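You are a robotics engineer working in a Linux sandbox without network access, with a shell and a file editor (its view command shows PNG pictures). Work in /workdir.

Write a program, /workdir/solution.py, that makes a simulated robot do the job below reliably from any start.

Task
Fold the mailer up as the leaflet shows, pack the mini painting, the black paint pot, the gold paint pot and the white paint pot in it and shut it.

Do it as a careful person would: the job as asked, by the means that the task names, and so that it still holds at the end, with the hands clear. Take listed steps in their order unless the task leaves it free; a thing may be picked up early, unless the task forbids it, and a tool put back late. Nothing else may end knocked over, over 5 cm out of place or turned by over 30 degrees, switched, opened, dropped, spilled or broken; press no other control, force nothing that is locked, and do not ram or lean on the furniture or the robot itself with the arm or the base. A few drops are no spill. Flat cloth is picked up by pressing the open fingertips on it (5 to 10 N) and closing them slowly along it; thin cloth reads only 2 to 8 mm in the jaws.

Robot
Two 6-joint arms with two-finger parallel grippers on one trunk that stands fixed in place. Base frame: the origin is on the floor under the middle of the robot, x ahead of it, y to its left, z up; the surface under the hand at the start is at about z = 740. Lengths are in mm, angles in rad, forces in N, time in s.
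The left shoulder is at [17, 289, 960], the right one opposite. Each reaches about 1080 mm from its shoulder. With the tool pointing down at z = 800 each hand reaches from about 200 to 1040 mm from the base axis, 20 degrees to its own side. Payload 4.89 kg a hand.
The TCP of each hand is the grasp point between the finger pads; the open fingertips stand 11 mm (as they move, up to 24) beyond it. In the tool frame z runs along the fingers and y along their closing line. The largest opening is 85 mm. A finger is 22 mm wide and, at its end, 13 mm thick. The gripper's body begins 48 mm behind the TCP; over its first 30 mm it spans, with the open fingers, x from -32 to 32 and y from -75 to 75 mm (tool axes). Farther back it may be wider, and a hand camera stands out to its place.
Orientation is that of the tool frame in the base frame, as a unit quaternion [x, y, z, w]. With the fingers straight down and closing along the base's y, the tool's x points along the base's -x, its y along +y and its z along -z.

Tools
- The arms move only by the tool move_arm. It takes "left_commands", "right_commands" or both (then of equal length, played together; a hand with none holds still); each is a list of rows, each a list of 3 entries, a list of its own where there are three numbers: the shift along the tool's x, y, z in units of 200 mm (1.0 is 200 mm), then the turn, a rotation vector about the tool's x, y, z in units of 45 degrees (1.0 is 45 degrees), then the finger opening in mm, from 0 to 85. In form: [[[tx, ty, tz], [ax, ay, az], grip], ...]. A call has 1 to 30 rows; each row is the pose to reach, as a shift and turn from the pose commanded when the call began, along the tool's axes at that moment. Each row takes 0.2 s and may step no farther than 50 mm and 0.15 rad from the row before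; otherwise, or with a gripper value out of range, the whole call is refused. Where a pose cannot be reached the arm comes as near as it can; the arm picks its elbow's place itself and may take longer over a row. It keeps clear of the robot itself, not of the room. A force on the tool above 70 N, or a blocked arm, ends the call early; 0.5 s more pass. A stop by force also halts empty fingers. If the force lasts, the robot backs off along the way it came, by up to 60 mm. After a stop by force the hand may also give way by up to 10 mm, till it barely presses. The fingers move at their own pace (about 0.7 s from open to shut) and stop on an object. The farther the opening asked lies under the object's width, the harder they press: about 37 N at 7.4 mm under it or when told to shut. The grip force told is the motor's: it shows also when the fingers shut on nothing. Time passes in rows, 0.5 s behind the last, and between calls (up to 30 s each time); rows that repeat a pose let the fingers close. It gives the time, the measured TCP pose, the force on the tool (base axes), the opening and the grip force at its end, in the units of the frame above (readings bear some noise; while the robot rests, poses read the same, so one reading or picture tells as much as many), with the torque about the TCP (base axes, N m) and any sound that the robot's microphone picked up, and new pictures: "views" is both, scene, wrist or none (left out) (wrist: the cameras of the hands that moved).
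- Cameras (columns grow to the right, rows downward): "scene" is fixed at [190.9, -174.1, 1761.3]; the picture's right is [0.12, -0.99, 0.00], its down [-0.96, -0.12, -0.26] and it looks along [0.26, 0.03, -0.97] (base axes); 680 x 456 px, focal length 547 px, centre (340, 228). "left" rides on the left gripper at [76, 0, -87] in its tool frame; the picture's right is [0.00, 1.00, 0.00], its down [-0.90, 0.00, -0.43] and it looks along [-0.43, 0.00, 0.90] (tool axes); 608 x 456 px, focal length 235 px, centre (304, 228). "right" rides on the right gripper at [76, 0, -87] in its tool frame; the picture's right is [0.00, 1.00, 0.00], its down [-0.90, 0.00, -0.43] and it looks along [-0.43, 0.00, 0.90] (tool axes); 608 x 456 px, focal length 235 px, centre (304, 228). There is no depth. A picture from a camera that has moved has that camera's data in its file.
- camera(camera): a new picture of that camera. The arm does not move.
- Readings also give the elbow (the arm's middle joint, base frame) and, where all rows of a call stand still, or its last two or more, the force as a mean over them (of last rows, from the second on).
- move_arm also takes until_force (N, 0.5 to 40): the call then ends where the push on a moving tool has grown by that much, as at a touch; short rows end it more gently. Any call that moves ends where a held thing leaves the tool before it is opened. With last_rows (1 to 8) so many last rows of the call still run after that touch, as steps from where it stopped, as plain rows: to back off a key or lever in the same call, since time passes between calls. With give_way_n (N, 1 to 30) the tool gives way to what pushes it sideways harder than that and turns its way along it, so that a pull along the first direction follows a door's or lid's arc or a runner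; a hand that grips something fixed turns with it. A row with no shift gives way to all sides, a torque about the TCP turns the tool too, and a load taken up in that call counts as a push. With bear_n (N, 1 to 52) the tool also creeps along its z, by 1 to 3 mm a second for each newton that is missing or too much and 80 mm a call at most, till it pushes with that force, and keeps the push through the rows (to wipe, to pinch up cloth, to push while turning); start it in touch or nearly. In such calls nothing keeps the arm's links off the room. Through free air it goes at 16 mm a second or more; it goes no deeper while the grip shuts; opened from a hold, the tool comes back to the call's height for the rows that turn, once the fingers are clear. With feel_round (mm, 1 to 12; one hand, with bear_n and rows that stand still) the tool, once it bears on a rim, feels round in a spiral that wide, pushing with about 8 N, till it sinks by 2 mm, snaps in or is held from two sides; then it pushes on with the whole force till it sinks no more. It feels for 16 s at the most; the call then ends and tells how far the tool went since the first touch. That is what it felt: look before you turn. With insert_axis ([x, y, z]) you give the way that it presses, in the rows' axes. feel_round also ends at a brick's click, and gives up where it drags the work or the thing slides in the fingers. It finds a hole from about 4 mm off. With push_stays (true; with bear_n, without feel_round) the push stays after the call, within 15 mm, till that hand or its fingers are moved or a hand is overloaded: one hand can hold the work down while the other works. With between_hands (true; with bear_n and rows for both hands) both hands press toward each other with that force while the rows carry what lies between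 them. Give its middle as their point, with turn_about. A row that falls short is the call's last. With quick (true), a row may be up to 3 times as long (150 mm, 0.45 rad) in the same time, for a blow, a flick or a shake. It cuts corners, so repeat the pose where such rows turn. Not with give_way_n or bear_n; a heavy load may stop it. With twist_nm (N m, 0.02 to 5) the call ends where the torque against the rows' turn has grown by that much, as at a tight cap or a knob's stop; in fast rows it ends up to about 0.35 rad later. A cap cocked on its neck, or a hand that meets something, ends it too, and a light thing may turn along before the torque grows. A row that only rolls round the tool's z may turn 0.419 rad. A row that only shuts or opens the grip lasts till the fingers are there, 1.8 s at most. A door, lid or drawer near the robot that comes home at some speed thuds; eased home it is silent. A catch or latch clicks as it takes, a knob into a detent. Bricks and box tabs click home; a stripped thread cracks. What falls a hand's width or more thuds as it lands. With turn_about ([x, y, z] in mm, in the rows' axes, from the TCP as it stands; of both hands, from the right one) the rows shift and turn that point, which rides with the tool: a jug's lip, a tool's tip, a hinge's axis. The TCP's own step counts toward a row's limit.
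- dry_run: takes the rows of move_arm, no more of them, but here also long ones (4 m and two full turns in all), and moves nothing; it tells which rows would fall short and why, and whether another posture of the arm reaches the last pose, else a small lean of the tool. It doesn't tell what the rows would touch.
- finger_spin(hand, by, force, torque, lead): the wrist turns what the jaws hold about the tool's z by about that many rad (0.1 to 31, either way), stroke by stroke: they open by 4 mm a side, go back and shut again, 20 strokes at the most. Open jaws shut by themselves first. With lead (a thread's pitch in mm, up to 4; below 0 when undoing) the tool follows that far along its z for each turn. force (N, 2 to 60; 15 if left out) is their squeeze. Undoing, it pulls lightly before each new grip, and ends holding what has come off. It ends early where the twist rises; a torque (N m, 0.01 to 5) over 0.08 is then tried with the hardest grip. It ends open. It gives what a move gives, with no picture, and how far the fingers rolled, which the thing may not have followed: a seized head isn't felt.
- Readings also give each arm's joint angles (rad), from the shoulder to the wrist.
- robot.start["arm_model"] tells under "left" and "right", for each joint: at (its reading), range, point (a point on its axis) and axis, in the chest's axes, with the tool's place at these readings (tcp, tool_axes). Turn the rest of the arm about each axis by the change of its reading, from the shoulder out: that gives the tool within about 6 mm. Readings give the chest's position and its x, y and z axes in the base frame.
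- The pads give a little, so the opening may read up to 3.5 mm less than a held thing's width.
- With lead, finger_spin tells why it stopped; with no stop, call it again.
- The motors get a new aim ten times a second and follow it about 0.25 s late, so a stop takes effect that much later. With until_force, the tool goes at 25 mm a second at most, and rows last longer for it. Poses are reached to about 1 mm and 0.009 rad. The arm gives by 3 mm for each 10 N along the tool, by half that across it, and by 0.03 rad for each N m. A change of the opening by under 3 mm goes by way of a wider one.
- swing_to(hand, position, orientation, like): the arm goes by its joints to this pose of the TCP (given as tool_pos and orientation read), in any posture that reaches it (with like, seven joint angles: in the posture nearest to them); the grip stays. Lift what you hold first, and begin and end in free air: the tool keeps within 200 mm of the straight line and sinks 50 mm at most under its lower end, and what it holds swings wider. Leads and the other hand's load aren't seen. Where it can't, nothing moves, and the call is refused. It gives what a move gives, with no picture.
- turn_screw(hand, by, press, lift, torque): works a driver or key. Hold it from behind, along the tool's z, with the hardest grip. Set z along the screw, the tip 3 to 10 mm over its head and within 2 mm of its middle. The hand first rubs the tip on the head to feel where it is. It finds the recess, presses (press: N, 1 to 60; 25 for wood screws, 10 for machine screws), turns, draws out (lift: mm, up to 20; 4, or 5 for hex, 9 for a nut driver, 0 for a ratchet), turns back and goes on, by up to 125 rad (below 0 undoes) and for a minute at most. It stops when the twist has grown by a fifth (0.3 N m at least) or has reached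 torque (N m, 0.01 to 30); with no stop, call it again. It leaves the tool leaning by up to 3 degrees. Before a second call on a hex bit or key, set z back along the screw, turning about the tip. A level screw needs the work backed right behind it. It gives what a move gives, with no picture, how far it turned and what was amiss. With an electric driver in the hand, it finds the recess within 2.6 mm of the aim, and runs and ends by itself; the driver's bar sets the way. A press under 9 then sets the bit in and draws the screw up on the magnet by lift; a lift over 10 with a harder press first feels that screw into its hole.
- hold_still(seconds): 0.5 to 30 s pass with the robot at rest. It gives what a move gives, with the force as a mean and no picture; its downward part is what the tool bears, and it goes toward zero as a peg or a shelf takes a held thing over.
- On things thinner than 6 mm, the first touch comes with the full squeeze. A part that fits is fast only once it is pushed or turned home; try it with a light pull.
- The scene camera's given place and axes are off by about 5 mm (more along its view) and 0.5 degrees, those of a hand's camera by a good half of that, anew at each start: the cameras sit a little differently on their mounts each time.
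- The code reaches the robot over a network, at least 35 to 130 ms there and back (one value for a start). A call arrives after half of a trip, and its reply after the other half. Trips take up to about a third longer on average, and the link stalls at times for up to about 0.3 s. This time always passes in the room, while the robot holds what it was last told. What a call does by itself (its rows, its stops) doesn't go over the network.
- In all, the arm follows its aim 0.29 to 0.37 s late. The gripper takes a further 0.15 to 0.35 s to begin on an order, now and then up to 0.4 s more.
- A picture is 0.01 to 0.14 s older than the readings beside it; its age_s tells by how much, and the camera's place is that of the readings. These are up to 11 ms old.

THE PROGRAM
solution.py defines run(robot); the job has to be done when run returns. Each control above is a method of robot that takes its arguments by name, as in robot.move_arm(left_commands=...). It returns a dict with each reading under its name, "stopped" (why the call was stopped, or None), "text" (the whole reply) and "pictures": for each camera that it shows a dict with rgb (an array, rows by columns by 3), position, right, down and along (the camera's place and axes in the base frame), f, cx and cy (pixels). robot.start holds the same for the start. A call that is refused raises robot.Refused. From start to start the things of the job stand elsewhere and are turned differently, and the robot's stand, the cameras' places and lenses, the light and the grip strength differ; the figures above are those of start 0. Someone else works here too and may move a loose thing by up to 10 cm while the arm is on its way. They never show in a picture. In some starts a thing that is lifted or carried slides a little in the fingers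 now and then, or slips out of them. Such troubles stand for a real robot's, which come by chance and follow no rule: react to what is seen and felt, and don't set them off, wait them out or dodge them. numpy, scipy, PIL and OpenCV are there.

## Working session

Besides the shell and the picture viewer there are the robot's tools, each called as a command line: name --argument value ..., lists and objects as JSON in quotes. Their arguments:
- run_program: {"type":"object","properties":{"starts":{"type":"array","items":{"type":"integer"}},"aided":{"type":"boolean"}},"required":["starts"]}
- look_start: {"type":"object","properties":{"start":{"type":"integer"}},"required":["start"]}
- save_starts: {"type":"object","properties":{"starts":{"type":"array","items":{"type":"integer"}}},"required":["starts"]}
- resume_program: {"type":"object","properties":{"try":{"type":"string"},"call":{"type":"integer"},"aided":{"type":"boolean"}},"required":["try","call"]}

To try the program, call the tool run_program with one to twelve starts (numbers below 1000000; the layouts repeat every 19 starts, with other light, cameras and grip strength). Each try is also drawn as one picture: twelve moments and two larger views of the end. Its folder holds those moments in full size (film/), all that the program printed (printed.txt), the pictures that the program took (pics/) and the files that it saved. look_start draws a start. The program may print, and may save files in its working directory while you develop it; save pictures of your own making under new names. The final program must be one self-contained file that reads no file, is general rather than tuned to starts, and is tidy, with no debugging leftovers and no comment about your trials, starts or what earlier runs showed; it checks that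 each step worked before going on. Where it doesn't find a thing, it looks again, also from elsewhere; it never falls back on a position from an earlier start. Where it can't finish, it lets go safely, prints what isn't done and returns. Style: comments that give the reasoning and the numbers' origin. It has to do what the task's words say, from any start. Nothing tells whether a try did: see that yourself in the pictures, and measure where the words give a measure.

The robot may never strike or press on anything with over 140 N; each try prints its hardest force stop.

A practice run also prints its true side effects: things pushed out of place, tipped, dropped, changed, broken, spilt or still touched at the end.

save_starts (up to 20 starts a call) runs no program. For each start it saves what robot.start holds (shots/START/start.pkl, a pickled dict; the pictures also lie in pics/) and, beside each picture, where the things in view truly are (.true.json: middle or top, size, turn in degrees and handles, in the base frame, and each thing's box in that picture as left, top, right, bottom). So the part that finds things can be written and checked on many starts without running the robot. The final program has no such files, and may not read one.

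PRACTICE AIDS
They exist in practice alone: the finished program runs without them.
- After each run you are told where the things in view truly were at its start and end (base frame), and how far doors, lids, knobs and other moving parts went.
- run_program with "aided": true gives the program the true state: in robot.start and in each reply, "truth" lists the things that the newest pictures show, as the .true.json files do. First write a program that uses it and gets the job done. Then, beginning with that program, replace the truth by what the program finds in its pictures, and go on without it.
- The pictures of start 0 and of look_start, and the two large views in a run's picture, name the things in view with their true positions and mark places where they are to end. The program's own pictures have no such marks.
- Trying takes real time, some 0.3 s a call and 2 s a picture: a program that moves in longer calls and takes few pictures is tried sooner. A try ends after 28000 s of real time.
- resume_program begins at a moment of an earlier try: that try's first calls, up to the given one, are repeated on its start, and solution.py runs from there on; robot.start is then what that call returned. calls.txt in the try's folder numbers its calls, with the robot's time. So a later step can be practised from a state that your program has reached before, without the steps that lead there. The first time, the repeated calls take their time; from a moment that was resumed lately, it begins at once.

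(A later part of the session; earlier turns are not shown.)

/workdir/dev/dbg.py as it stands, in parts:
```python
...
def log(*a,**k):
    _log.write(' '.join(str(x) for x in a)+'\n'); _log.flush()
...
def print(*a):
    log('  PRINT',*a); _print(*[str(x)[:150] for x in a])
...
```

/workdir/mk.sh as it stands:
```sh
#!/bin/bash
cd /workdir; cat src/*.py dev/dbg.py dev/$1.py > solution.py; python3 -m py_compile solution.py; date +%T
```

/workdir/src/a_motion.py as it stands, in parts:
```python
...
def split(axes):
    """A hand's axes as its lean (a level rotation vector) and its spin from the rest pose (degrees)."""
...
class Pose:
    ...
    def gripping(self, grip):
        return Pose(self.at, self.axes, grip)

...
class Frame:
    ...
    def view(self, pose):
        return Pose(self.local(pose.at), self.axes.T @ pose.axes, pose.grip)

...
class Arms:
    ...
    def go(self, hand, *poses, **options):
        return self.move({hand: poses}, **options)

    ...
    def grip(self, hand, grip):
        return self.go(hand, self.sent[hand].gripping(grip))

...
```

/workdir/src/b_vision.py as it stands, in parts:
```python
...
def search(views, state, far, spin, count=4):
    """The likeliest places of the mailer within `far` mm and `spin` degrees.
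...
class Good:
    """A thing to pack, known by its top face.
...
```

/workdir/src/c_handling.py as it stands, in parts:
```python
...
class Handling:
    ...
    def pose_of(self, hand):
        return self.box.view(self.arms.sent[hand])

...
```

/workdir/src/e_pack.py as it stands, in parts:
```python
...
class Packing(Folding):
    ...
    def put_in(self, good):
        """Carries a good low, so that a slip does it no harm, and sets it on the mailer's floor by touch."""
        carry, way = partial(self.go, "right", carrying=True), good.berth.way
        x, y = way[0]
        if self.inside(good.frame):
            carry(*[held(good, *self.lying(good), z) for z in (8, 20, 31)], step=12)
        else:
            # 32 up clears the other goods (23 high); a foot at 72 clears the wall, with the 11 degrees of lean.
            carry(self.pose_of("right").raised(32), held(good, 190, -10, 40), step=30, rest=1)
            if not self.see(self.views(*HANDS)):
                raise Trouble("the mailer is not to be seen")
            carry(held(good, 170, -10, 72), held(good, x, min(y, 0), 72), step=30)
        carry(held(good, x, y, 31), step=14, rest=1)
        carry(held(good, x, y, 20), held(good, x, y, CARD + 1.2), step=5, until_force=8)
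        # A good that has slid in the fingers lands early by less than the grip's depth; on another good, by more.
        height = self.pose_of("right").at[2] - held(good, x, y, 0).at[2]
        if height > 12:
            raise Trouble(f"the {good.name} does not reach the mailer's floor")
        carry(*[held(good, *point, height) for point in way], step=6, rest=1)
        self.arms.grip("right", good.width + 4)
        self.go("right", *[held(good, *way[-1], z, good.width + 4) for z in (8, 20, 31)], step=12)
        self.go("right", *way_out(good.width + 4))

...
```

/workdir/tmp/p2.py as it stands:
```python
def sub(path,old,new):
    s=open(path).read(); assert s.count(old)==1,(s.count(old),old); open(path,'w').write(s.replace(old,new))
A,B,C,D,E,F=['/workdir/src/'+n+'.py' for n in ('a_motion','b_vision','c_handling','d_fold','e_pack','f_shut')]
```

```bash
cd /workdir && for s in 108 111; do echo "== $s"; grep -B10 -A26 "PRINT Setback" runs/050_start$s/log.txt | cut -c1-200; done; for s in 100 101 102 103 104 105 106 107 108 109 110 111; do echo "== $s"; for g in mini blac gold whit; do grep -o "$g@\[[^]]*\][-0-9]*t[0-9]*" runs/050_start$s/log.txt | tail -1; done | tr '\n' ' '; echo; done
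```

```text
== 108
  SEE 39 look_in:1298<hunt True [0.8]  err[0.3 1.8] -0.2 lt:99/90 
  SPOT 39 gold look_in [19.5 29.7  2.8] err[ 0.3  0.8 -0.2] 
606s #280 stand_off:1307  | r[201 -76 131] g85.0
608s #281 pack:1424  | l[-221  -37  221] g85.1
611s #282 close_up:1286  | r[577  59 174] g85.0
  SPOT 40 whit close_up [577.   78.4   6. ] err[0.5 0.  0. ] 
613s #284 pick:1345  | r[575  76  77] g58.0
  SPOT 41 whit pick [577.   78.9   6. ] err[1. 0. 0.] 
617s #286 pick:1350 whit@[511  70  18]171t0 | r[578  79  23] g58.0
619s #287 pick:1352  | r[578  79  18] g0.3
  PRINT Setback: the white paint pot is not in the fingers.
620s #288 withdraw:838  | r[577  73  99] g0.3
624s #289 look:783  | l[-140  -40  221] g85.1 | r[140 -41 222] g85.0
  SEE 42 look:784<pack True [0.93]  err[0.3 0.8] -0.1 lt:100/90 
627s #292 pack:1424  | l[-217  -37  221] g85.1
630s #293 close_up:1286  | r[574  61 177] g85.0
  SPOT 43 whit close_up [512.1  72.    6. ] err[1. 0. 0.] 
633s #295 pick:1345  | r[511  72  78] g58.2
  SPOT 44 whit pick [512.1  72.    6. ] err[1. 0. 0.] 
636s #297 pick:1350  | r[513  72  24] g58.2
639s #298 pick:1352  | r[513  73  20] g39.2
642s #299 put_in:1365 whit@[191 -15  53]174t14 | r[191 -14  56] g39.2
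  SEE 45 put_in:1366<transfer True [0.93]  err[0.2 0.6] -0.2 
645s #302 put_in:1368 whit@[ 37 -19  87]174t14 | r[ 37 -17  90] g39.2
647s #303 put_in:1369 whit@[ 38 -19  46]174t14 | r[ 38 -18  49] g39.2
649s #304 put_in:1370 whit@[ 39 -20  18]173t9 | r[ 38 -18  21] g39.2
650s #305 put_in:1375  | r[ 39 -18  21] g39.2
652s #306 put_in:1376 mini@[-33 -16  11]-180t0 whit@[ 39 -20  15]170t0 | r[ 38 -18  22] g44.2
653s #307 put_in:1377  | r[ 38 -19  49] g44.2
654s #308 put_in:1378  | r[ 10 -77 102] g44.2
656s #309 pack:1424  | l[-217  -36  221] g85.1
661s #310 look_in:1296  | r[-19 -78 100] g84.5
  SEE 46 look_in:1298<hunt True [0.85]  err[0.6 1.8] -0.1 lt:100/90 
  SPOT 46 whit look_in [ 39.7 -19.1   2.8] err[ 1.1  0.8 -0.2] 
667s #313 stand_off:1307  | r[201 -78 130] g84.5
672s #314 look_in:1296  | r[-19 -78 100] g84.5
  SEE 47 look_in:1298<pack_all True [0.84]  err[0.6 1.8] -0.2 lt:101/90 
== 111
554s #260 close_up:1286  | r[625  56 176] g84.9
  SPOT 36 gold close_up [628.6  74.8   6. ] err[-0.4 -1.5  0. ] 
556s #262 pick:1345  | r[628  75  76] g57.9
  SPOT 37 gold pick [627.6  73.9   6. ] err[-1.4 -0.5  0. ] 
560s #264 pick:1350  | r[628  74  19] g57.9
562s #265 pick:1352  | r[628  75  17] g39.1
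566s #266 put_in:1365 gold@[191  -9  52]95t11 | r[191  -9  51] g39.1
  SEE 38 put_in:1366<transfer True [0.91]  err[ 0.5 -0.2] -0.2 
   STOP 269 stopped in row 8 (right hand): the held thing left the tool; the commanded pose is now the measured 
569s #269 put_in:1368 gold@[135  -5  12]101t0 | r[30  0 81] g0.0
  PRINT Setback: stopped in row 8 (right hand): the held thing left the tool; the commanded pose is now the measured one.
570s #270 withdraw:838  | r[ 30 -33 152] g0.0
574s #271 look:783  | l[-139  -38  222] g85.0 | r[141 -42 222] g85.3
   PIN left [ 0.4 -0.9  0.9] [-0.1 -0.  -0.2] 
   PIN right [-1.  -1.2  0.4] [-0.3 -0.6  0.3] 
  SEE 39 look:784<pack True [0.97]  err[ 0.7 -0.3] -0.2 
578s #276 pack:1424  | l[-219  -38  220] g85.0
582s #277 look_in:1296  | r[-20 -78 100] g85.3
  SEE 40 look_in:1298<hunt True [0.83]  err[0.6 0.3] -0.3 lt:94/84 
  SPOT 40 gold look_in none 
591s #281 look_in:1296  | r[ 66 -75 100] g85.3
  SEE 41 look_in:1298<hunt True [0.85]  err[0.8 0.2] -0.2 
  SPOT 41 gold look_in none 
594s #284 look_in:1296  | r[ 60 -36 221] g85.3
  SEE 42 look_in:1298<hunt True [0.97]  err[ 0.8 -0.1] -0.2 rt:93/84 
  SPOT 42 gold look_in none 
598s #287 overlook:1271  | r[466 -26 290] g85.3
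  SPOT 43 gold overlook none 
  SPOT 43 gold overlook [137.8  -6.    0. ] err[-0.9 -3.   0. ] 
602s #290 overlook:1271  | r[526  -6 290] g85.3
  SPOT 44 gold overlook none 
  SPOT 44 gold overlook none 
606s #293 overlook:1271  | r[296  16 290] g85.3
  SPOT 45 gold overlook none 
  SPOT 45 gold overlook [138.4  -5.5   0. ] err[-0.4 -3.5  0. ] 
609s #296 close_up:1286  | r[138 -26 170] g85.3
  SPOT 46 gold close_up [134.9  -5.5   0. ] err[-0.4  0.   0. ] 
== 100
mini@[-37 -16  11]178t0 blac@[-40  29  15]-133t0 gold@[20 28 15]-125t0 whit@[ 39 -19  15]-131t0 
== 101
mini@[-33 -18  11]178t0 blac@[-40  27  15]-126t0 gold@[19 27 15]-124t0 whit@[ 39 -18  15]-158t0 
== 102
mini@[-32 -17  11]-1t0 blac@[-40  31  15]-70t0 gold@[19 28 15]-25t0 whit@[ 39 -20  15]-21t0 
== 103
mini@[-38 -19  11]-179t0 blac@[-44  29  15]-112t0 gold@[17 28 15]-102t0 whit@[ 37 -20  15]-97t0 
== 104
mini@[-40 -19  11]179t0 blac@[-41  29  15]-147t0 gold@[18 27 15]-144t0 whit@[ 37 -21  15]-124t0 
== 105
mini@[-32 -16  11]-1t0 blac@[-41  29  15]79t0 gold@[19 30 15]85t0 whit@[ 40 -19  15]100t0 
== 106
mini@[-37 -17  11]177t0 blac@[-43  28  15]116t0 gold@[17 28 15]124t0 whit@[ 37 -20  15]164t0 
== 107
mini@[-34 -17  11]180t0 blac@[-42  29  15]121t0 gold@[17 28 15]125t0 whit@[ 37 -19  15]167t0 
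== 108
mini@[-33 -16  11]-179t0 blac@[-42  29  15]115t0 gold@[18 30 15]124t0 whit@[ 39 -19  15]170t0 
== 109
mini@[-38 -15  12]-1t0 blac@[-42  30  15]-78t0 gold@[19 29 15]-68t0 whit@[ 39 -20  15]-56t0 
== 110
mini@[-36 -16  11]-2t0 blac@[-40  29  15]-93t0 gold@[20 29 15]-82t0 whit@[ 40 -18  15]-78t0 
== 111
mini@[-34 -15  11]-180t0 blac@[-41  31  15]82t0 gold@[19 30 15]12t0 whit@[ 40 -20  15]101t0 
```

View /workdir/runs/050_start111/film.png

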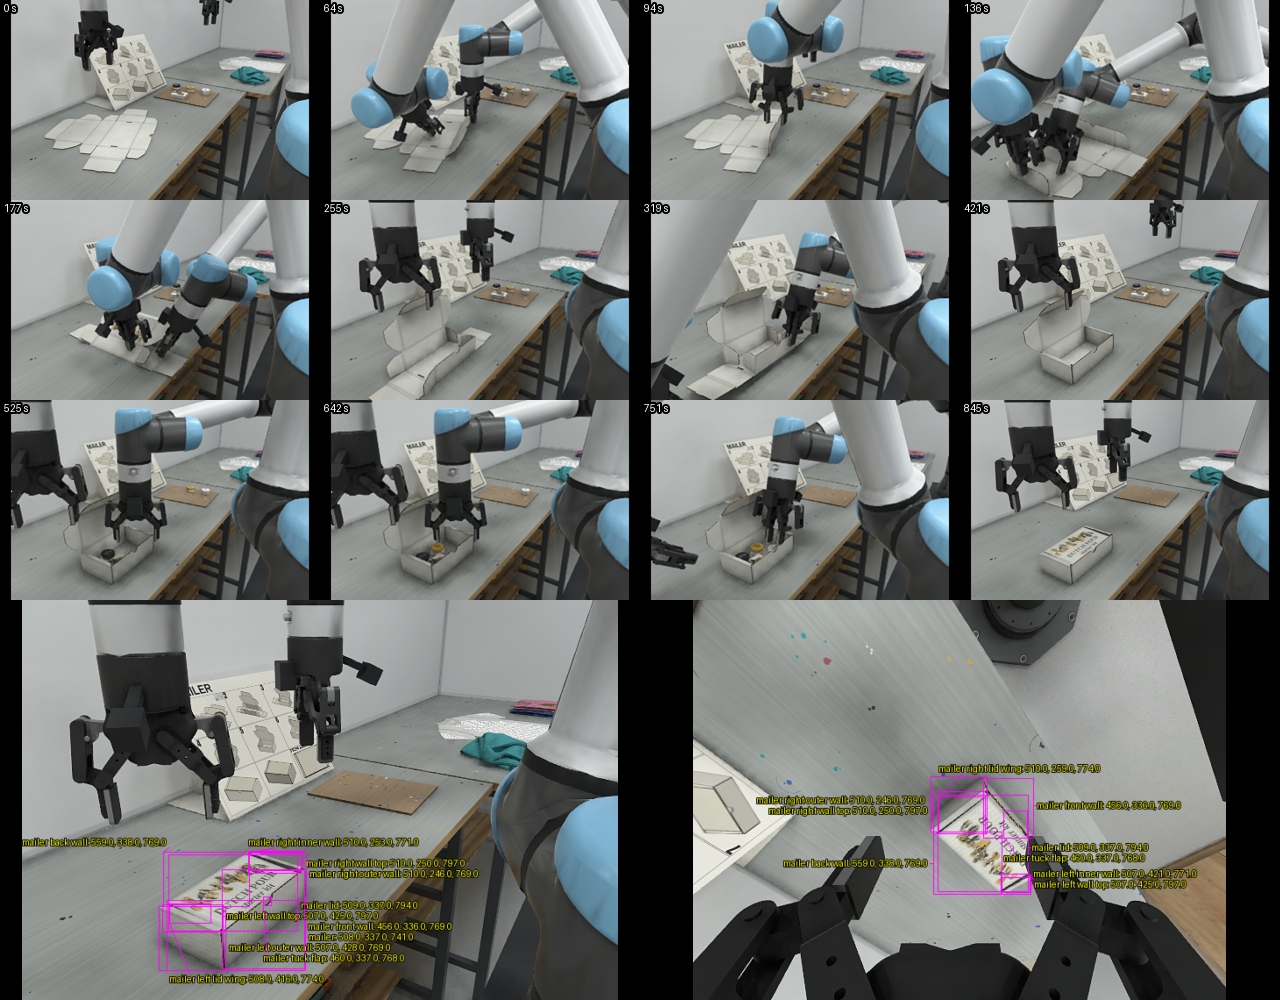

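```bash
cd /workdir && grep -n -E "seat_tabs|SOUND|roll_in:11(7[0-9]|8[0-9])" runs/050_start107/log.txt | cut -c1-190 | tail -32; echo; grep -E "mini@|SPOT .* mini" runs/050_start104/log.txt | cut -c1-180
```

```text
126:   SOUND 155 heard: click
157:  SEE 22 glance<seat_tabs True [0.87]  err[0.4 0.1] -0.3 rt:90/70 ri:90/109 
159:417s #190 seat_tabs:1182 lt=86 li=93 mail@[499 333 741]-90t0 | l[-87   7  59] g0.0 F[-2 -5 19] | r[85  6 60] g0.1 F[ 1 -1 15]
160:418s #191 seat_tabs:1183  | l[-86   6  89] g0.0 | r[86  9 89] g0.1
182:  SEE 26 glance<seat_tabs True [0.83]  err[-0.6 -0.1] -0.0 rt:90/74 ri:90/105 
184:   SOUND 219 heard: click
185:458s #219 seat_tabs:1182 rt=83 ri=96 | l[-86   5  59] g0.0 F[ 2 -5 18] | r[85  6 59] g0.1 F[ 2 -1 13]
186:459s #220 seat_tabs:1183  | l[-86   4  89] g0.0 | r[86  5 88] g0.1

4s #1 survey:867 mail@[458 198 741]-91t0 mini@[ 491 -204  754]-130t0 blac@[514 -94 758]-142t0 gold@[ 570 -148  758]-133t0 whit@[ 626 -202  758]-124t0 | l[520 340 289] g85.5 | r[ 52
  SPOT 24 mini overlook none 
  SPOT 24 mini overlook [537.  -15.7   6. ] -41 err[0.5 2.5 0. ] 0 
  SPOT 25 mini overlook none 
  SPOT 25 mini overlook [538.  -16.3   6. ] -41 err[0.  1.5 0. ] 0 
  SPOT 26 mini close_up [537.5 -16.7   6. ] -40 err[-0.5  2.   0. ] 1 
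  SPOT 27 mini pick [539.  -16.3   6. ] -39 err[0.  0.5 0. ] 2 
449s #209 pick:1352 mini@[538 -16  15]-129t0 | r[537 -17  13] g70.0
453s #210 put_in:1365 mini@[189 -12  48]-180t11 | r[190 -11  47] g70.0
456s #213 put_in:1368 mini@[-10 -21  81]-180t11 | r[ -8 -18  80] g70.0
457s #214 put_in:1369 mini@[ -9 -19  39]-180t11 | r[ -8 -16  38] g70.0
459s #215 put_in:1370 mini@[ -9 -20  12]-180t0 | r[ -8 -17  10] g70.0
  SPOT 29 mini look_in [ -9.7 -19.4   2.8] -90 err[ 0.6  0.7 -0.2] 1 
481s #226 nudge:1403 mini@[-32 -20  11]-180t0 | r[ 16 -21  12] g0.2
  SPOT 30 mini look_in [-31.7 -19.7   2.8] -90 err[ 0.1  0.5 -0.2] 1 
642s #310 put_in:1376 mini@[-39 -20  11]178t0 whit@[ 38 -20  15]-124t0 | r[ 38 -20  21] g44.8
  SPOT 47 mini look_in [-39.7 -18.6   2.8] 88 err[ 1.1  1.5 -0.2] 1 
786s #389 tuck_flap:1531 Lid=84 T=96 mini@[-40 -19  11]179t0 | l[-10 -31  66] g85.5 F[0 4 5]
```

```bash
cd /workdir && for s in 100 103 104 106 109 105; do echo == $s; grep -E "put_in" runs/050_start$s/log.txt | tail -6| cut -c1-180; done; grep -E "tuck_flap|press_home" runs/050_start104/log.txt | cut -c1-170
```

```text
== 100
605s #295 put_in:1369 whit@[ 37 -19  46]-131t14 | r[ 37 -18  49] g39.6
607s #296 put_in:1370 whit@[ 38 -20  19]-132t9 | r[ 38 -19  21] g39.6
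608s #297 put_in:1375  | r[ 38 -19  21] g39.6
610s #298 put_in:1376 mini@[-37 -16  11]178t0 whit@[ 39 -20  15]-131t0 | r[ 38 -19  22] g44.1
611s #299 put_in:1377  | r[ 38 -19  49] g44.1
612s #300 put_in:1378  | r[ 11 -76  99] g44.1 F[ 1  0 -2]
== 103
626s #289 put_in:1369 whit@[ 38 -22  46]-95t14 | r[ 38 -21  48] g39.2
628s #290 put_in:1370 whit@[ 38 -20  18]-95t9 | r[ 39 -19  21] g39.2
629s #291 put_in:1375  | r[ 39 -19  20] g39.2
631s #292 put_in:1376 mini@[-37 -19  11]-180t0 whit@[ 39 -21  15]-97t0 | r[ 39 -19  21] g44.0
633s #293 put_in:1377  | r[ 39 -20  48] g44.0
634s #294 put_in:1378  | r[ 11 -79 101] g44.0
== 104
637s #307 put_in:1369 whit@[ 38 -20  46]-123t14 | r[ 38 -19  48] g38.6
639s #308 put_in:1370 whit@[ 38 -20  19]-123t9 | r[ 38 -19  21] g38.6
640s #309 put_in:1375  | r[ 38 -19  21] g38.6
642s #310 put_in:1376 mini@[-39 -20  11]178t0 whit@[ 38 -20  15]-124t0 | r[ 38 -20  21] g44.8
643s #311 put_in:1377  | r[ 38 -19  48] g44.8
645s #312 put_in:1378  | r[ 10 -78 100] g44.8
== 106
595s #293 put_in:1369 whit@[ 36 -20  45]164t14 | r[ 37 -19  47] g39.4
597s #294 put_in:1370 whit@[ 37 -21  20]163t9 | r[ 38 -19  22] g39.4
598s #295 put_in:1375  | r[ 38 -19  22] g39.4
600s #296 put_in:1376 mini@[-36 -17  11]177t0 whit@[ 37 -20  15]164t0 | r[ 38 -19  22] g44.2
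601s #297 put_in:1377  | r[ 38 -19  49] g44.2
603s #298 put_in:1378  | r[ 12 -78 100] g44.2
== 109
608s #295 put_in:1369 whit@[ 38 -21  44]-58t14 | r[ 38 -19  48] g39.0
610s #296 put_in:1370 whit@[ 38 -21  18]-58t9 | r[ 38 -19  21] g39.0
611s #297 put_in:1375  | r[ 38 -19  21] g39.0
612s #298 put_in:1376 mini@[-38 -16  11]-1t0 whit@[ 38 -21  15]-56t0 | r[ 38 -19  22] g43.5
614s #299 put_in:1377  | r[ 38 -19  49] g43.5
615s #300 put_in:1378  | r[ 11 -78  99] g43.5
== 105
633s #295 put_in:1369 whit@[ 38 -20  45]98t14 | r[ 38 -19  48] g39.2
635s #296 put_in:1370 whit@[ 38 -20  19]98t9 | r[ 38 -19  21] g39.2
636s #297 put_in:1375  | r[ 38 -19  21] g39.2
637s #298 put_in:1376 whit@[ 40 -19  15]100t0 | r[ 38 -18  22] g44.1
639s #299 put_in:1377  | r[ 38 -19  48] g44.1
640s #300 put_in:1378  | r[ 11 -75  99] g44.1
  SEE 55 glance<tuck_flap True [0.92]  err[0.  0.7] 0.4 
755s #371 tuck_flap:1521  | r[ 94 -12  72] g50.4
762s #374 tuck_flap:1524  | l[-10  26 153] g85.1
765s #375 tuck_flap:1525 Lid=51 | l[-10 -53 124] g85.6 F[-1  1  2]
767s #376 tuck_flap:1526  | l[-10 -40 117] g56.2 F[0 0 2]
768s #377 tuck_flap:1528  | l[ -9 -38 112] g56.9
770s #378 tuck_flap:1528 T=51 | l[-10 -36 105] g56.4 F[0 0 2]
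771s #379 tuck_flap:1528 T=66 | l[-10 -32  99] g56.4
772s #380 tuck_flap:1528 T=82 | l[-10 -26  93] g57.1 F[-2 -3  3]
774s #381 tuck_flap:1528 T=95 | l[-10 -19  87] g57.0 F[ 1 -2  3]
776s #382 tuck_flap:1528 T=107 | l[-10 -13  84] g57.0 F[ 1 -2  3]
778s #383 tuck_flap:1528 T=117 | l[-10  -7  81] g56.3 F[ 0 -2  4]
780s #384 tuck_flap:1530 Lid=56 | l[-10 -10  77] g56.9 F[-1 -1  5]
781s #385 tuck_flap:1530 Lid=59 T=115 | l[-10 -12  73] g57.6 F[1 2 4]
782s #386 tuck_flap:1530 Lid=63 | l[-10 -13  70] g57.6 F[0 6 7]
783s #387 tuck_flap:1530 Lid=68 T=110 | l[-10 -16  68] g58.0 F[0 4 8]
784s #388 tuck_flap:1530 Lid=72 T=107 | l[-10 -17  68] g58.6 F[-2  2 14]
786s #389 tuck_flap:1531 Lid=84 T=96 mini@[-40 -19  11]179t0 | l[-10 -31  66] g85.5 F[0 4 5]
788s #390 tuck_flap:1532 Lid=91 T=88 whit@[ 37 -21  15]-124t0 | l[-10 -31  64] g85.0 F[1 1 6]
789s #391 tuck_flap:1533  | l[-10 -33  73] g85.0
791s #392 tuck_flap:1534 B=91 gold@[18 27 15]-144t0 | l[-10 -34 154] g85.0
793s #394 tuck_flap:1535  | r[ 95 -12  97] g49.6
  SEE 57 glance<press_home True [0.99]  err[0.1 1.4] -0.0 T:60/88 
808s #404 press_home:1543  | l[  0 -26  54] g0.0 F[ 0 -2  4]
813s #406 press_home:1546  | l[  0 -27  64] g0.0
```

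```bash
cd /workdir && for f in runs/04[2-6]_*/log.txt runs/050_*/log.txt; do echo -n "$(grep -o "mini@\[[^]]*\]" $f | tail -1 | sed 's/mini@\[ *//' | awk '{print $1}') "; done; echo; sed -n 308,312p runs/050_start104/calls.txt | cut -c1-200
cat > solution.py <<'E'
import numpy as np
def run(robot):
    def where(rep):
        T={t['name']:t for t in rep['truth']}
        return {k[:4]:np.round(T[k]['centre'],1).tolist() for k in T if 'paint' in k}
    print(where(robot.camera(camera='right')), where(robot.camera(camera='left')))
    for g in (34,38,41,44):
        r=robot.move_arm(right_commands=[[[0,0,0],[0,0,0],g]],views='both')
        print(g,r['clock'],r['right_finger_gap'],r['right_gripper_force'],r['stopped'],where(r))
E
```

```text
     -34 -35 -35 -37 -31 -32 -33 -38 -31 -7 -33 -34 -37 -33 -32 -38 -40 -32 -37 -34 -33 -38 -36 -34 
308 639.1 s move_arm
309 640.2 s move_arm
310 642.0 s move_arm
311 643.4 s move_arm
312 644.9 s move_arm
```

resume_program --try "050_start104" --call 309 --aided true

```text
start 104: the program ran to its end; ended at 643 s after 6 calls; force stops 0; side effects: kit gold was dropped, not set down; picture: runs/051_start104/film.png
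truly, at the start (base frame, mm): mailer middle [458.0, 198.0, 741.0], turned -91.0 degrees; mini painting middle [491.0, -204.0, 754.0], turned -130.0 degrees; mailer inside top [462.0, 198.0, 743.0], turned -91.0 degrees; black paint pot middle [514.0, -94.0, 758.0], turned -142.0 degrees; gold paint pot middle [570.0, -148.0, 758.0], turned -133.0 degrees; white paint pot middle [626.0, -202.0, 758.0], turned -124.0 degrees; mailer back wall middle [537.0, 197.0, 741.0], turned to -0.0 degrees (shut 90.0, open 0.0); mailer right back ear middle [534.0, 87.0, 741.0], turned to 0.0 degrees (shut 90.0, open 0.0); mailer lid middle [614.0, 196.0, 741.0], turned to -0.0 degrees (shut 90.0, open 0.0); mailer right lid wing middle [613.0, 96.0, 741.0], turned to 0.0 degrees (shut 90.0, open 0.0); mailer right outer wall middle [456.0, 79.0, 741.0], turned to -0.0 degrees (shut 90.0, open 0.0); mailer right wall top middle [456.0, 48.0, 741.0], turned to -0.0 degrees (shut 90.0, open 0.0); mailer left back ear middle [537.0, 306.0, 741.0], turned to 0.0 degrees (shut 90.0, open 0.0); mailer tuck flap middle [688.0, 195.0, 741.0], turned to -0.0 degrees (shut 90.0, open 0.0); mailer left lid wing middle [616.0, 295.0, 741.0], turned to 0.0 degrees (shut 90.0, open 0.0); mailer front wall middle [379.0, 199.0, 741.0], turned to 0.0 degrees (shut 90.0, open 0.0)
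truly, at the end (base frame, mm): mailer middle [500.0, 337.0, 741.0], turned -87.0 degrees; mini painting middle [486.0, 372.0, 751.0], turned -178.0 degrees; mailer inside top [504.0, 337.0, 743.0], turned -87.0 degrees; black paint pot middle [529.0, 376.0, 755.0], turned -145.0 degrees; gold paint pot middle [548.0, -105.0, 758.0], turned -136.0 degrees; white paint pot middle [626.0, -202.0, 758.0], turned -124.0 degrees; mailer left lid wing middle [554.0, 439.0, 847.0], turned to 1.3 degrees (shut 90.0, open 0.0); mailer right outer wall middle [505.0, 246.0, 769.0], turned to 89.5 degrees (shut 90.0, open 0.0); mailer right wall top middle [505.0, 249.0, 797.0], turned to 80.7 degrees (shut 90.0, open 0.0); mailer right back ear middle [538.0, 251.0, 770.0], turned to 89.6 degrees (shut 90.0, open 0.0); mailer right inner wall middle [505.0, 253.0, 771.0], turned to 98.5 degrees (shut 90.0, open 0.0); mailer right lid wing middle [566.0, 241.0, 846.0], turned to 0.3 degrees (shut 90.0, open 0.0); mailer left wall top middle [495.0, 424.0, 797.0], turned to 81.5 degrees (shut 90.0, open 0.0); small goods board middle [537.0, -185.0, 743.0], turned -134.0 degrees; mailer tuck flap middle [541.0, 339.0, 906.0], turned to 65.2 degrees (shut 90.0, open 0.0); mailer left outer wall middle [495.0, 428.0, 769.0], turned to 89.5 degrees (shut 90.0, open 0.0)
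truly, parts that move: mailer back wall turns from 90 (shut) to 0 (open) degrees: -0 at the start, -0.1 to 148.2 on the way, 82.5 at the end; mailer right back ear turns from 90 (shut) to 0 (open) degrees: 0 at the start, -12.3 to 164.9 on the way, 89.6 at the end; mailer lid turns from 90 (shut) to 0 (open) degrees: -0 at the start, -0 to 19.8 on the way, 5.4 at the end; mailer right lid wing turns from 90 (shut) to 0 (open) degrees: 0 at the start, 0 to 0.4 on the way, 0.3 at the end; mailer right outer wall turns from 90 (shut) to 0 (open) degrees: -0 at the start, -0 to 90.8 on the way, 89.5 at the end; mailer right wall top turns from 90 (shut) to 0 (open) degrees: -0 at the start, -0 to 87.3 on the way, 80.7 at the end; mailer left back ear turns from 90 (shut) to 0 (open) degrees: 0 at the start, -27.8 to 164.9 on the way, 89.6 at the end; mailer tuck flap turns from 90 (shut) to 0 (open) degrees: -0 at the start, -0 to 95.2 on the way, 65.2 at the end
{'mini': [486.0, 372.0, 751.0], 'blac': [529.0, 376.0, 755.0], 'gold': [548.0, -105.0, 758.0], 'whit': [626.0, -202.0, 758.0]} {'mini': [486.0, 372.0, 751.0], 'blac': [529.0, 376.0, 755.0], 'gold': [548.0, -105.0, 758.0], 'whit': [626.0, -202.0, 758.0]}
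34 638.4 34.1 0.0 None {'mini': [486.0, 372.0, 751.0], 'blac': [529.0, 376.0, 755.0], 'gold': [548.0, -105.0, 758.0], 'whit': [626.0, -202.0, 758.0]}
38 640.0 37.9 0.1 None {'mini': [486.0, 372.0, 751.0], 'blac': [529.0, 376.0, 755.0], 'gold': [548.0, -105.0, 758.0], 'whit': [626.0, -202.0, 758.0]}
41 641.6 40.7 0.0 None {'mini': [486.0, 372.0, 751.0], 'blac': [529.0, 376.0, 755.0], 'gold': [548.0, -105.0, 758.0], 'whit': [626.0, -202.0, 758.0]}
44 643.3 44.2 0.1 None {'mini': [486.0, 372.0, 751.0], 'blac': [529.0, 376.0, 755.0], 'gold': [548.0, -105.0, 758.0], 'whit': [626.0, -202.0, 758.0]}
```

resume_program --try "050_start109" --call 297 --aided true

```text
start 109: the program ran to its end; ended at 617 s after 6 calls; force stops 0; side effects: none; picture: runs/052_start109/film.png
truly, at the start (base frame, mm): mailer middle [460.0, 235.0, 741.0], turned -98.0 degrees; mini painting middle [484.0, -221.0, 754.0], turned -65.0 degrees; mailer inside top [464.0, 234.0, 743.0], turned -98.0 degrees; black paint pot middle [394.0, -153.0, 758.0], turned -77.0 degrees; gold paint pot middle [467.0, -126.0, 758.0], turned -68.0 degrees; white paint pot middle [540.0, -98.0, 758.0], turned -59.0 degrees; mailer leaflet middle [774.0, -95.0, 873.0], turned -88.0 degrees; mailer left lid wing middle [630.0, 310.0, 741.0], turned to 0.0 degrees (shut 90.0, open 0.0); mailer tuck flap middle [688.0, 201.0, 741.0], turned to -0.0 degrees (shut 90.0, open 0.0); mailer lid middle [615.0, 212.0, 741.0], turned to -0.0 degrees (shut 90.0, open 0.0); small goods board middle [487.0, -172.0, 743.0], turned -69.0 degrees; mailer left back ear middle [553.0, 332.0, 741.0], turned to 0.0 degrees (shut 90.0, open 0.0); mailer back wall middle [538.0, 223.0, 741.0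], turned to -0.0 degrees (shut 90.0, open 0.0); mailer right lid wing middle [601.0, 114.0, 741.0], turned to 0.0 degrees (shut 90.0, open 0.0); mailer left outer wall middle [477.0, 352.0, 741.0], turned to -0.0 degrees (shut 90.0, open 0.0); mailer left wall top middle [482.0, 383.0, 741.0], turned to -0.0 degrees (shut 90.0, open 0.0)
truly, at the end (base frame, mm): mailer middle [508.0, 337.0, 741.0], turned -89.0 degrees; mini painting middle [486.0, 371.0, 751.0], turned 0.0 degrees; mailer inside top [512.0, 337.0, 743.0], turned -89.0 degrees; black paint pot middle [531.0, 379.0, 755.0], turned -78.0 degrees; gold paint pot middle [531.0, 318.0, 755.0], turned -68.0 degrees; white paint pot middle [484.0, 298.0, 755.0], turned -57.0 degrees; mailer front wall middle [456.0, 336.0, 769.0], turned to 88.2 degrees (shut 90.0, open 0.0); mailer right inner wall middle [509.0, 253.0, 770.0], turned to 91.7 degrees (shut 90.0, open 0.0); mailer right wall top middle [509.0, 249.0, 797.0], turned to 87.6 degrees (shut 90.0, open 0.0); mailer right outer wall middle [509.0, 246.0, 769.0], turned to 89.4 degrees (shut 90.0, open 0.0); mailer right back ear middle [541.0, 249.0, 770.0], turned to 89.4 degrees (shut 90.0, open 0.0); mailer back wall middle [562.0, 337.0, 769.0], turned to 84.4 degrees (shut 90.0, open 0.0); mailer lid middle [565.0, 337.0, 846.0], turned to 5.7 degrees (shut 90.0, open 0.0); mailer right lid wing middle [566.0, 238.0, 847.0], turned to 0.3 degrees (shut 90.0, open 0.0); mailer left inner wall middle [507.0, 421.0, 771.0], turned to 97.3 degrees (shut 90.0, open 0.0); mailer left wall top middle [507.0, 424.0, 797.0], turned to 81.8 degrees (shut 90.0, open 0.0)
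truly, parts that move: mailer left lid wing turns from 90 (shut) to 0 (open) degrees: 0 at the start, 0 to 5.1 on the way, 1.3 at the end; mailer tuck flap turns from 90 (shut) to 0 (open) degrees: -0 at the start, -0 to 97.4 on the way, 48.8 at the end; mailer lid turns from 90 (shut) to 0 (open) degrees: -0 at the start, -0 to 18.1 on the way, 5.7 at the end; mailer left back ear turns from 90 (shut) to 0 (open) degrees: 0 at the start, -28.4 to 165.7 on the way, 89.4 at the end; mailer back wall turns from 90 (shut) to 0 (open) degrees: -0 at the start, -0.1 to 148.4 on the way, 84.4 at the end; mailer right lid wing turns from 90 (shut) to 0 (open) degrees: 0 at the start, 0 to 0.4 on the way, 0.3 at the end; mailer left outer wall turns from 90 (shut) to 0 (open) degrees: -0 at the start, -0.2 to 90.8 on the way, 89.5 at the end; mailer left wall top turns from 90 (shut) to 0 (open) degrees: -0 at the start, -0 to 97.8 on the way, 81.8 at the end
{'mini': [486.0, 368.0, 751.0], 'blac': [531.0, 379.0, 755.0], 'gold': [531.0, 318.0, 755.0], 'whit': [483.0, 297.0, 758.0]} {'mini': [486.0, 368.0, 751.0], 'blac': [531.0, 379.0, 755.0], 'gold': [531.0, 318.0, 755.0], 'whit': [483.0, 297.0, 758.0]}
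34 612.3 39.2 13.5 None {'mini': [486.0, 368.0, 751.0], 'blac': [531.0, 379.0, 755.0], 'gold': [531.0, 318.0, 755.0], 'whit': [483.0, 297.0, 758.0]}
38 613.9 39.2 1.3 None {'mini': [486.0, 371.0, 751.0], 'blac': [531.0, 379.0, 755.0], 'gold': [531.0, 318.0, 755.0], 'whit': [484.0, 298.0, 755.0]}
41 615.5 40.9 0.1 None {'mini': [486.0, 371.0, 751.0], 'blac': [531.0, 379.0, 755.0], 'gold': [531.0, 318.0, 755.0], 'whit': [484.0, 298.0, 755.0]}
44 617.1 44.1 0.1 None {'mini': [486.0, 371.0, 751.0], 'blac': [531.0, 379.0, 755.0], 'gold': [531.0, 318.0, 755.0], 'whit': [484.0, 298.0, 755.0]}
```

```bash
cd /workdir && sed -i 's/for g in (34,38,41,44)/for g in (35,44)/' solution.py
```

```text
(no output)
```

resume_program --try "050_start109" --call 297 --aided true

```text
start 109: the program ran to its end; ended at 614 s after 4 calls; force stops 0; side effects: none; picture: runs/053_start109/film.png
truly, at the start (base frame, mm): mailer middle [460.0, 235.0, 741.0], turned -98.0 degrees; mini painting middle [484.0, -221.0, 754.0], turned -65.0 degrees; mailer inside top [464.0, 234.0, 743.0], turned -98.0 degrees; black paint pot middle [394.0, -153.0, 758.0], turned -77.0 degrees; gold paint pot middle [467.0, -126.0, 758.0], turned -68.0 degrees; white paint pot middle [540.0, -98.0, 758.0], turned -59.0 degrees; mailer leaflet middle [774.0, -95.0, 873.0], turned -88.0 degrees; mailer left lid wing middle [630.0, 310.0, 741.0], turned to 0.0 degrees (shut 90.0, open 0.0); mailer tuck flap middle [688.0, 201.0, 741.0], turned to -0.0 degrees (shut 90.0, open 0.0); mailer lid middle [615.0, 212.0, 741.0], turned to -0.0 degrees (shut 90.0, open 0.0); small goods board middle [487.0, -172.0, 743.0], turned -69.0 degrees; mailer left back ear middle [553.0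, 332.0, 741.0], turned to 0.0 degrees (shut 90.0, open 0.0); mailer back wall middle [538.0, 223.0, 741.0], turned to -0.0 degrees (shut 90.0, open 0.0); mailer right lid wing middle [601.0, 114.0, 741.0], turned to 0.0 degrees (shut 90.0, open 0.0); mailer left outer wall middle [477.0, 352.0, 741.0], turned to -0.0 degrees (shut 90.0, open 0.0); mailer left wall top middle [482.0, 383.0, 741.0], turned to -0.0 degrees (shut 90.0, open 0.0)
truly, at the end (base frame, mm): mailer middle [508.0, 337.0, 741.0], turned -89.0 degrees; mini painting middle [486.0, 372.0, 751.0], turned -1.0 degrees; mailer inside top [512.0, 337.0, 743.0], turned -89.0 degrees; black paint pot middle [531.0, 379.0, 755.0], turned -78.0 degrees; gold paint pot middle [531.0, 318.0, 755.0], turned -68.0 degrees; white paint pot middle [484.0, 297.0, 755.0], turned -56.0 degrees; mailer front wall middle [456.0, 336.0, 769.0], turned to 88.2 degrees (shut 90.0, open 0.0); mailer right inner wall middle [509.0, 253.0, 770.0], turned to 91.7 degrees (shut 90.0, open 0.0); mailer right wall top middle [509.0, 249.0, 797.0], turned to 87.6 degrees (shut 90.0, open 0.0); mailer right outer wall middle [509.0, 246.0, 769.0], turned to 89.4 degrees (shut 90.0, open 0.0); mailer right back ear middle [541.0, 249.0, 770.0], turned to 89.4 degrees (shut 90.0, open 0.0); mailer back wall middle [562.0, 337.0, 769.0], turned to 84.4 degrees (shut 90.0, open 0.0); mailer lid middle [565.0, 337.0, 846.0], turned to 5.7 degrees (shut 90.0, open 0.0); mailer right lid wing middle [566.0, 238.0, 847.0], turned to 0.3 degrees (shut 90.0, open 0.0); mailer left inner wall middle [507.0, 421.0, 771.0], turned to 97.3 degrees (shut 90.0, open 0.0); mailer left wall top middle [507.0, 424.0, 797.0], turned to 81.8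 degrees (shut 90.0, open 0.0)
truly, parts that move: mailer left lid wing turns from 90 (shut) to 0 (open) degrees: 0 at the start, 0 to 0 on the way, 0 at the end; mailer tuck flap turns from 90 (shut) to 0 (open) degrees: -0 at the start, -0 to -0 on the way, -0 at the end; mailer lid turns from 90 (shut) to 0 (open) degrees: -0 at the start, -0 to 5.7 on the way, 5.7 at the end; mailer left back ear turns from 90 (shut) to 0 (open) degrees: 0 at the start, 0 to 0 on the way, 0 at the end; mailer back wall turns from 90 (shut) to 0 (open) degrees: -0 at the start, -0 to 84.4 on the way, 84.4 at the end; mailer right lid wing turns from 90 (shut) to 0 (open) degrees: 0 at the start, 0 to 0.3 on the way, 0.3 at the end; mailer left outer wall turns from 90 (shut) to 0 (open) degrees: -0 at the start, -0 to -0 on the way, -0 at the end; mailer left wall top turns from 90 (shut) to 0 (open) degrees: -0 at the start, -0 to 81.8 on the way, 81.8 at the end
{'mini': [486.0, 368.0, 751.0], 'blac': [531.0, 379.0, 755.0], 'gold': [531.0, 318.0, 755.0], 'whit': [483.0, 297.0, 758.0]} {'mini': [486.0, 368.0, 751.0], 'blac': [531.0, 379.0, 755.0], 'gold': [531.0, 318.0, 755.0], 'whit': [483.0, 297.0, 758.0]}
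35 612.3 39.2 10.1 None {'mini': [486.0, 368.0, 751.0], 'blac': [531.0, 379.0, 755.0], 'gold': [531.0, 318.0, 755.0], 'whit': [483.0, 297.0, 758.0]}
44 614.1 44.3 0.1 None {'mini': [486.0, 372.0, 751.0], 'blac': [531.0, 379.0, 755.0], 'gold': [531.0, 318.0, 755.0], 'whit': [484.0, 297.0, 755.0]}
```

```bash
cd /workdir && python3 - <<'E'
exec(open('/workdir/tmp/p2.py').read())
sub('src/e_pack.py','''        self.arms.grip("right", good.width + 4)
        self.go("right", *[held''','''        # The squeeze is eased first: out of the full one the fingers spring open and knock what lies beside them.
        self.go("right", *[self.pose_of("right").gripping(good.width + slack) for slack in (-5, 4)])
        self.go("right", *[held''')
E
cat >> dev/dbg.py <<'E'
_attempt0=Handling.attempt
def _attempt(self,step):
    f=getattr(step,'func',step); a=[getattr(x,'name',x) for x in getattr(step,'args',()) if not isinstance(x,Frame)]
    log('  STEP',f.__name__,*[str(x)[:4] for x in a]); return _attempt0(self,step)
Handling.attempt=_attempt
_match0=Good.match
def _match(self,view,frame,far,*a):
    r=_match0(self,view,frame,far,*a)
    if far!=4: log(f'   MERIT {self.name[:4]} {view.camera} {far} {r[0]:.2f}')
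    return r
Good.match=_match
E
cat > dev/margins.py <<'E'
import sys,re,glob,collections
for d in sorted(glob.glob(f'/workdir/runs/{sys.argv[1]}_start*')):
    L=open(d+'/log.txt').read().splitlines()
    steps=collections.Counter(l.split('STEP ')[1] for l in L if ' STEP ' in l)
    extra={k:v for k,v in steps.items() if v>(2 if k=='carry' else 1)}
    shares=[(max(eval(re.search(r'(True|False) (\[[^\]]*\])',l).group(2)) or [1]),l.split()[2]) for l in L if l.startswith('  SEE') and 'calibrated' not in l]
    F=max((max(abs(int(x)) for x in m.split()),l.split()[2]) for l in L for m in re.findall(r' F\[([-\d ]+)\]',l))
    mer={}
    for i,l in enumerate(L):
        if l.startswith('  SPOT') and 'none' not in l and 'overlook' not in l:
            m=next(x for x in L[i::-1] if 'MERIT' in x and x.split()[3]!='14').split(); k=l.split()[3][:2]; mer[k]=min(mer.get(k,(9,)),(float(m[-1]),m[1]))
    none=[l.split()[2]+':'+l.split()[3] for l in L if l.startswith('  SPOT') and 'none' in l and 'overlook' not in l]
    goods=' '.join((re.findall(g+r'@(\[[^\]]*\])[-\d]*(t\d+)','\n'.join(L)) or [('','')])[-1][0].replace('  ',' ')+(re.findall(g+r'@\[[^\]]*\][-\d]*(t\d+)','\n'.join(L)) or [''])[-1].replace('t0','') for g in ('mini','blac','gold','whit'))
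    print(d.split('start')[-1],extra or '',min(shares),F,' '.join(f'{k}{v[0]}{v[1][0]}' for k,v in mer.items()),none or '',goods)
    for l in L:
        if re.search('WRONG|OFF|REFUSED|PRINT',l) and 'overlook' not in l and 'is folded' not in l: print('     ',l.strip()[:150])
E
./mk.sh s2; python3 dev/mock.py 0 2>&1 | tail -3
```

```text
17:59:37
0 [550. 280.] [500. 335.] 671s 
```

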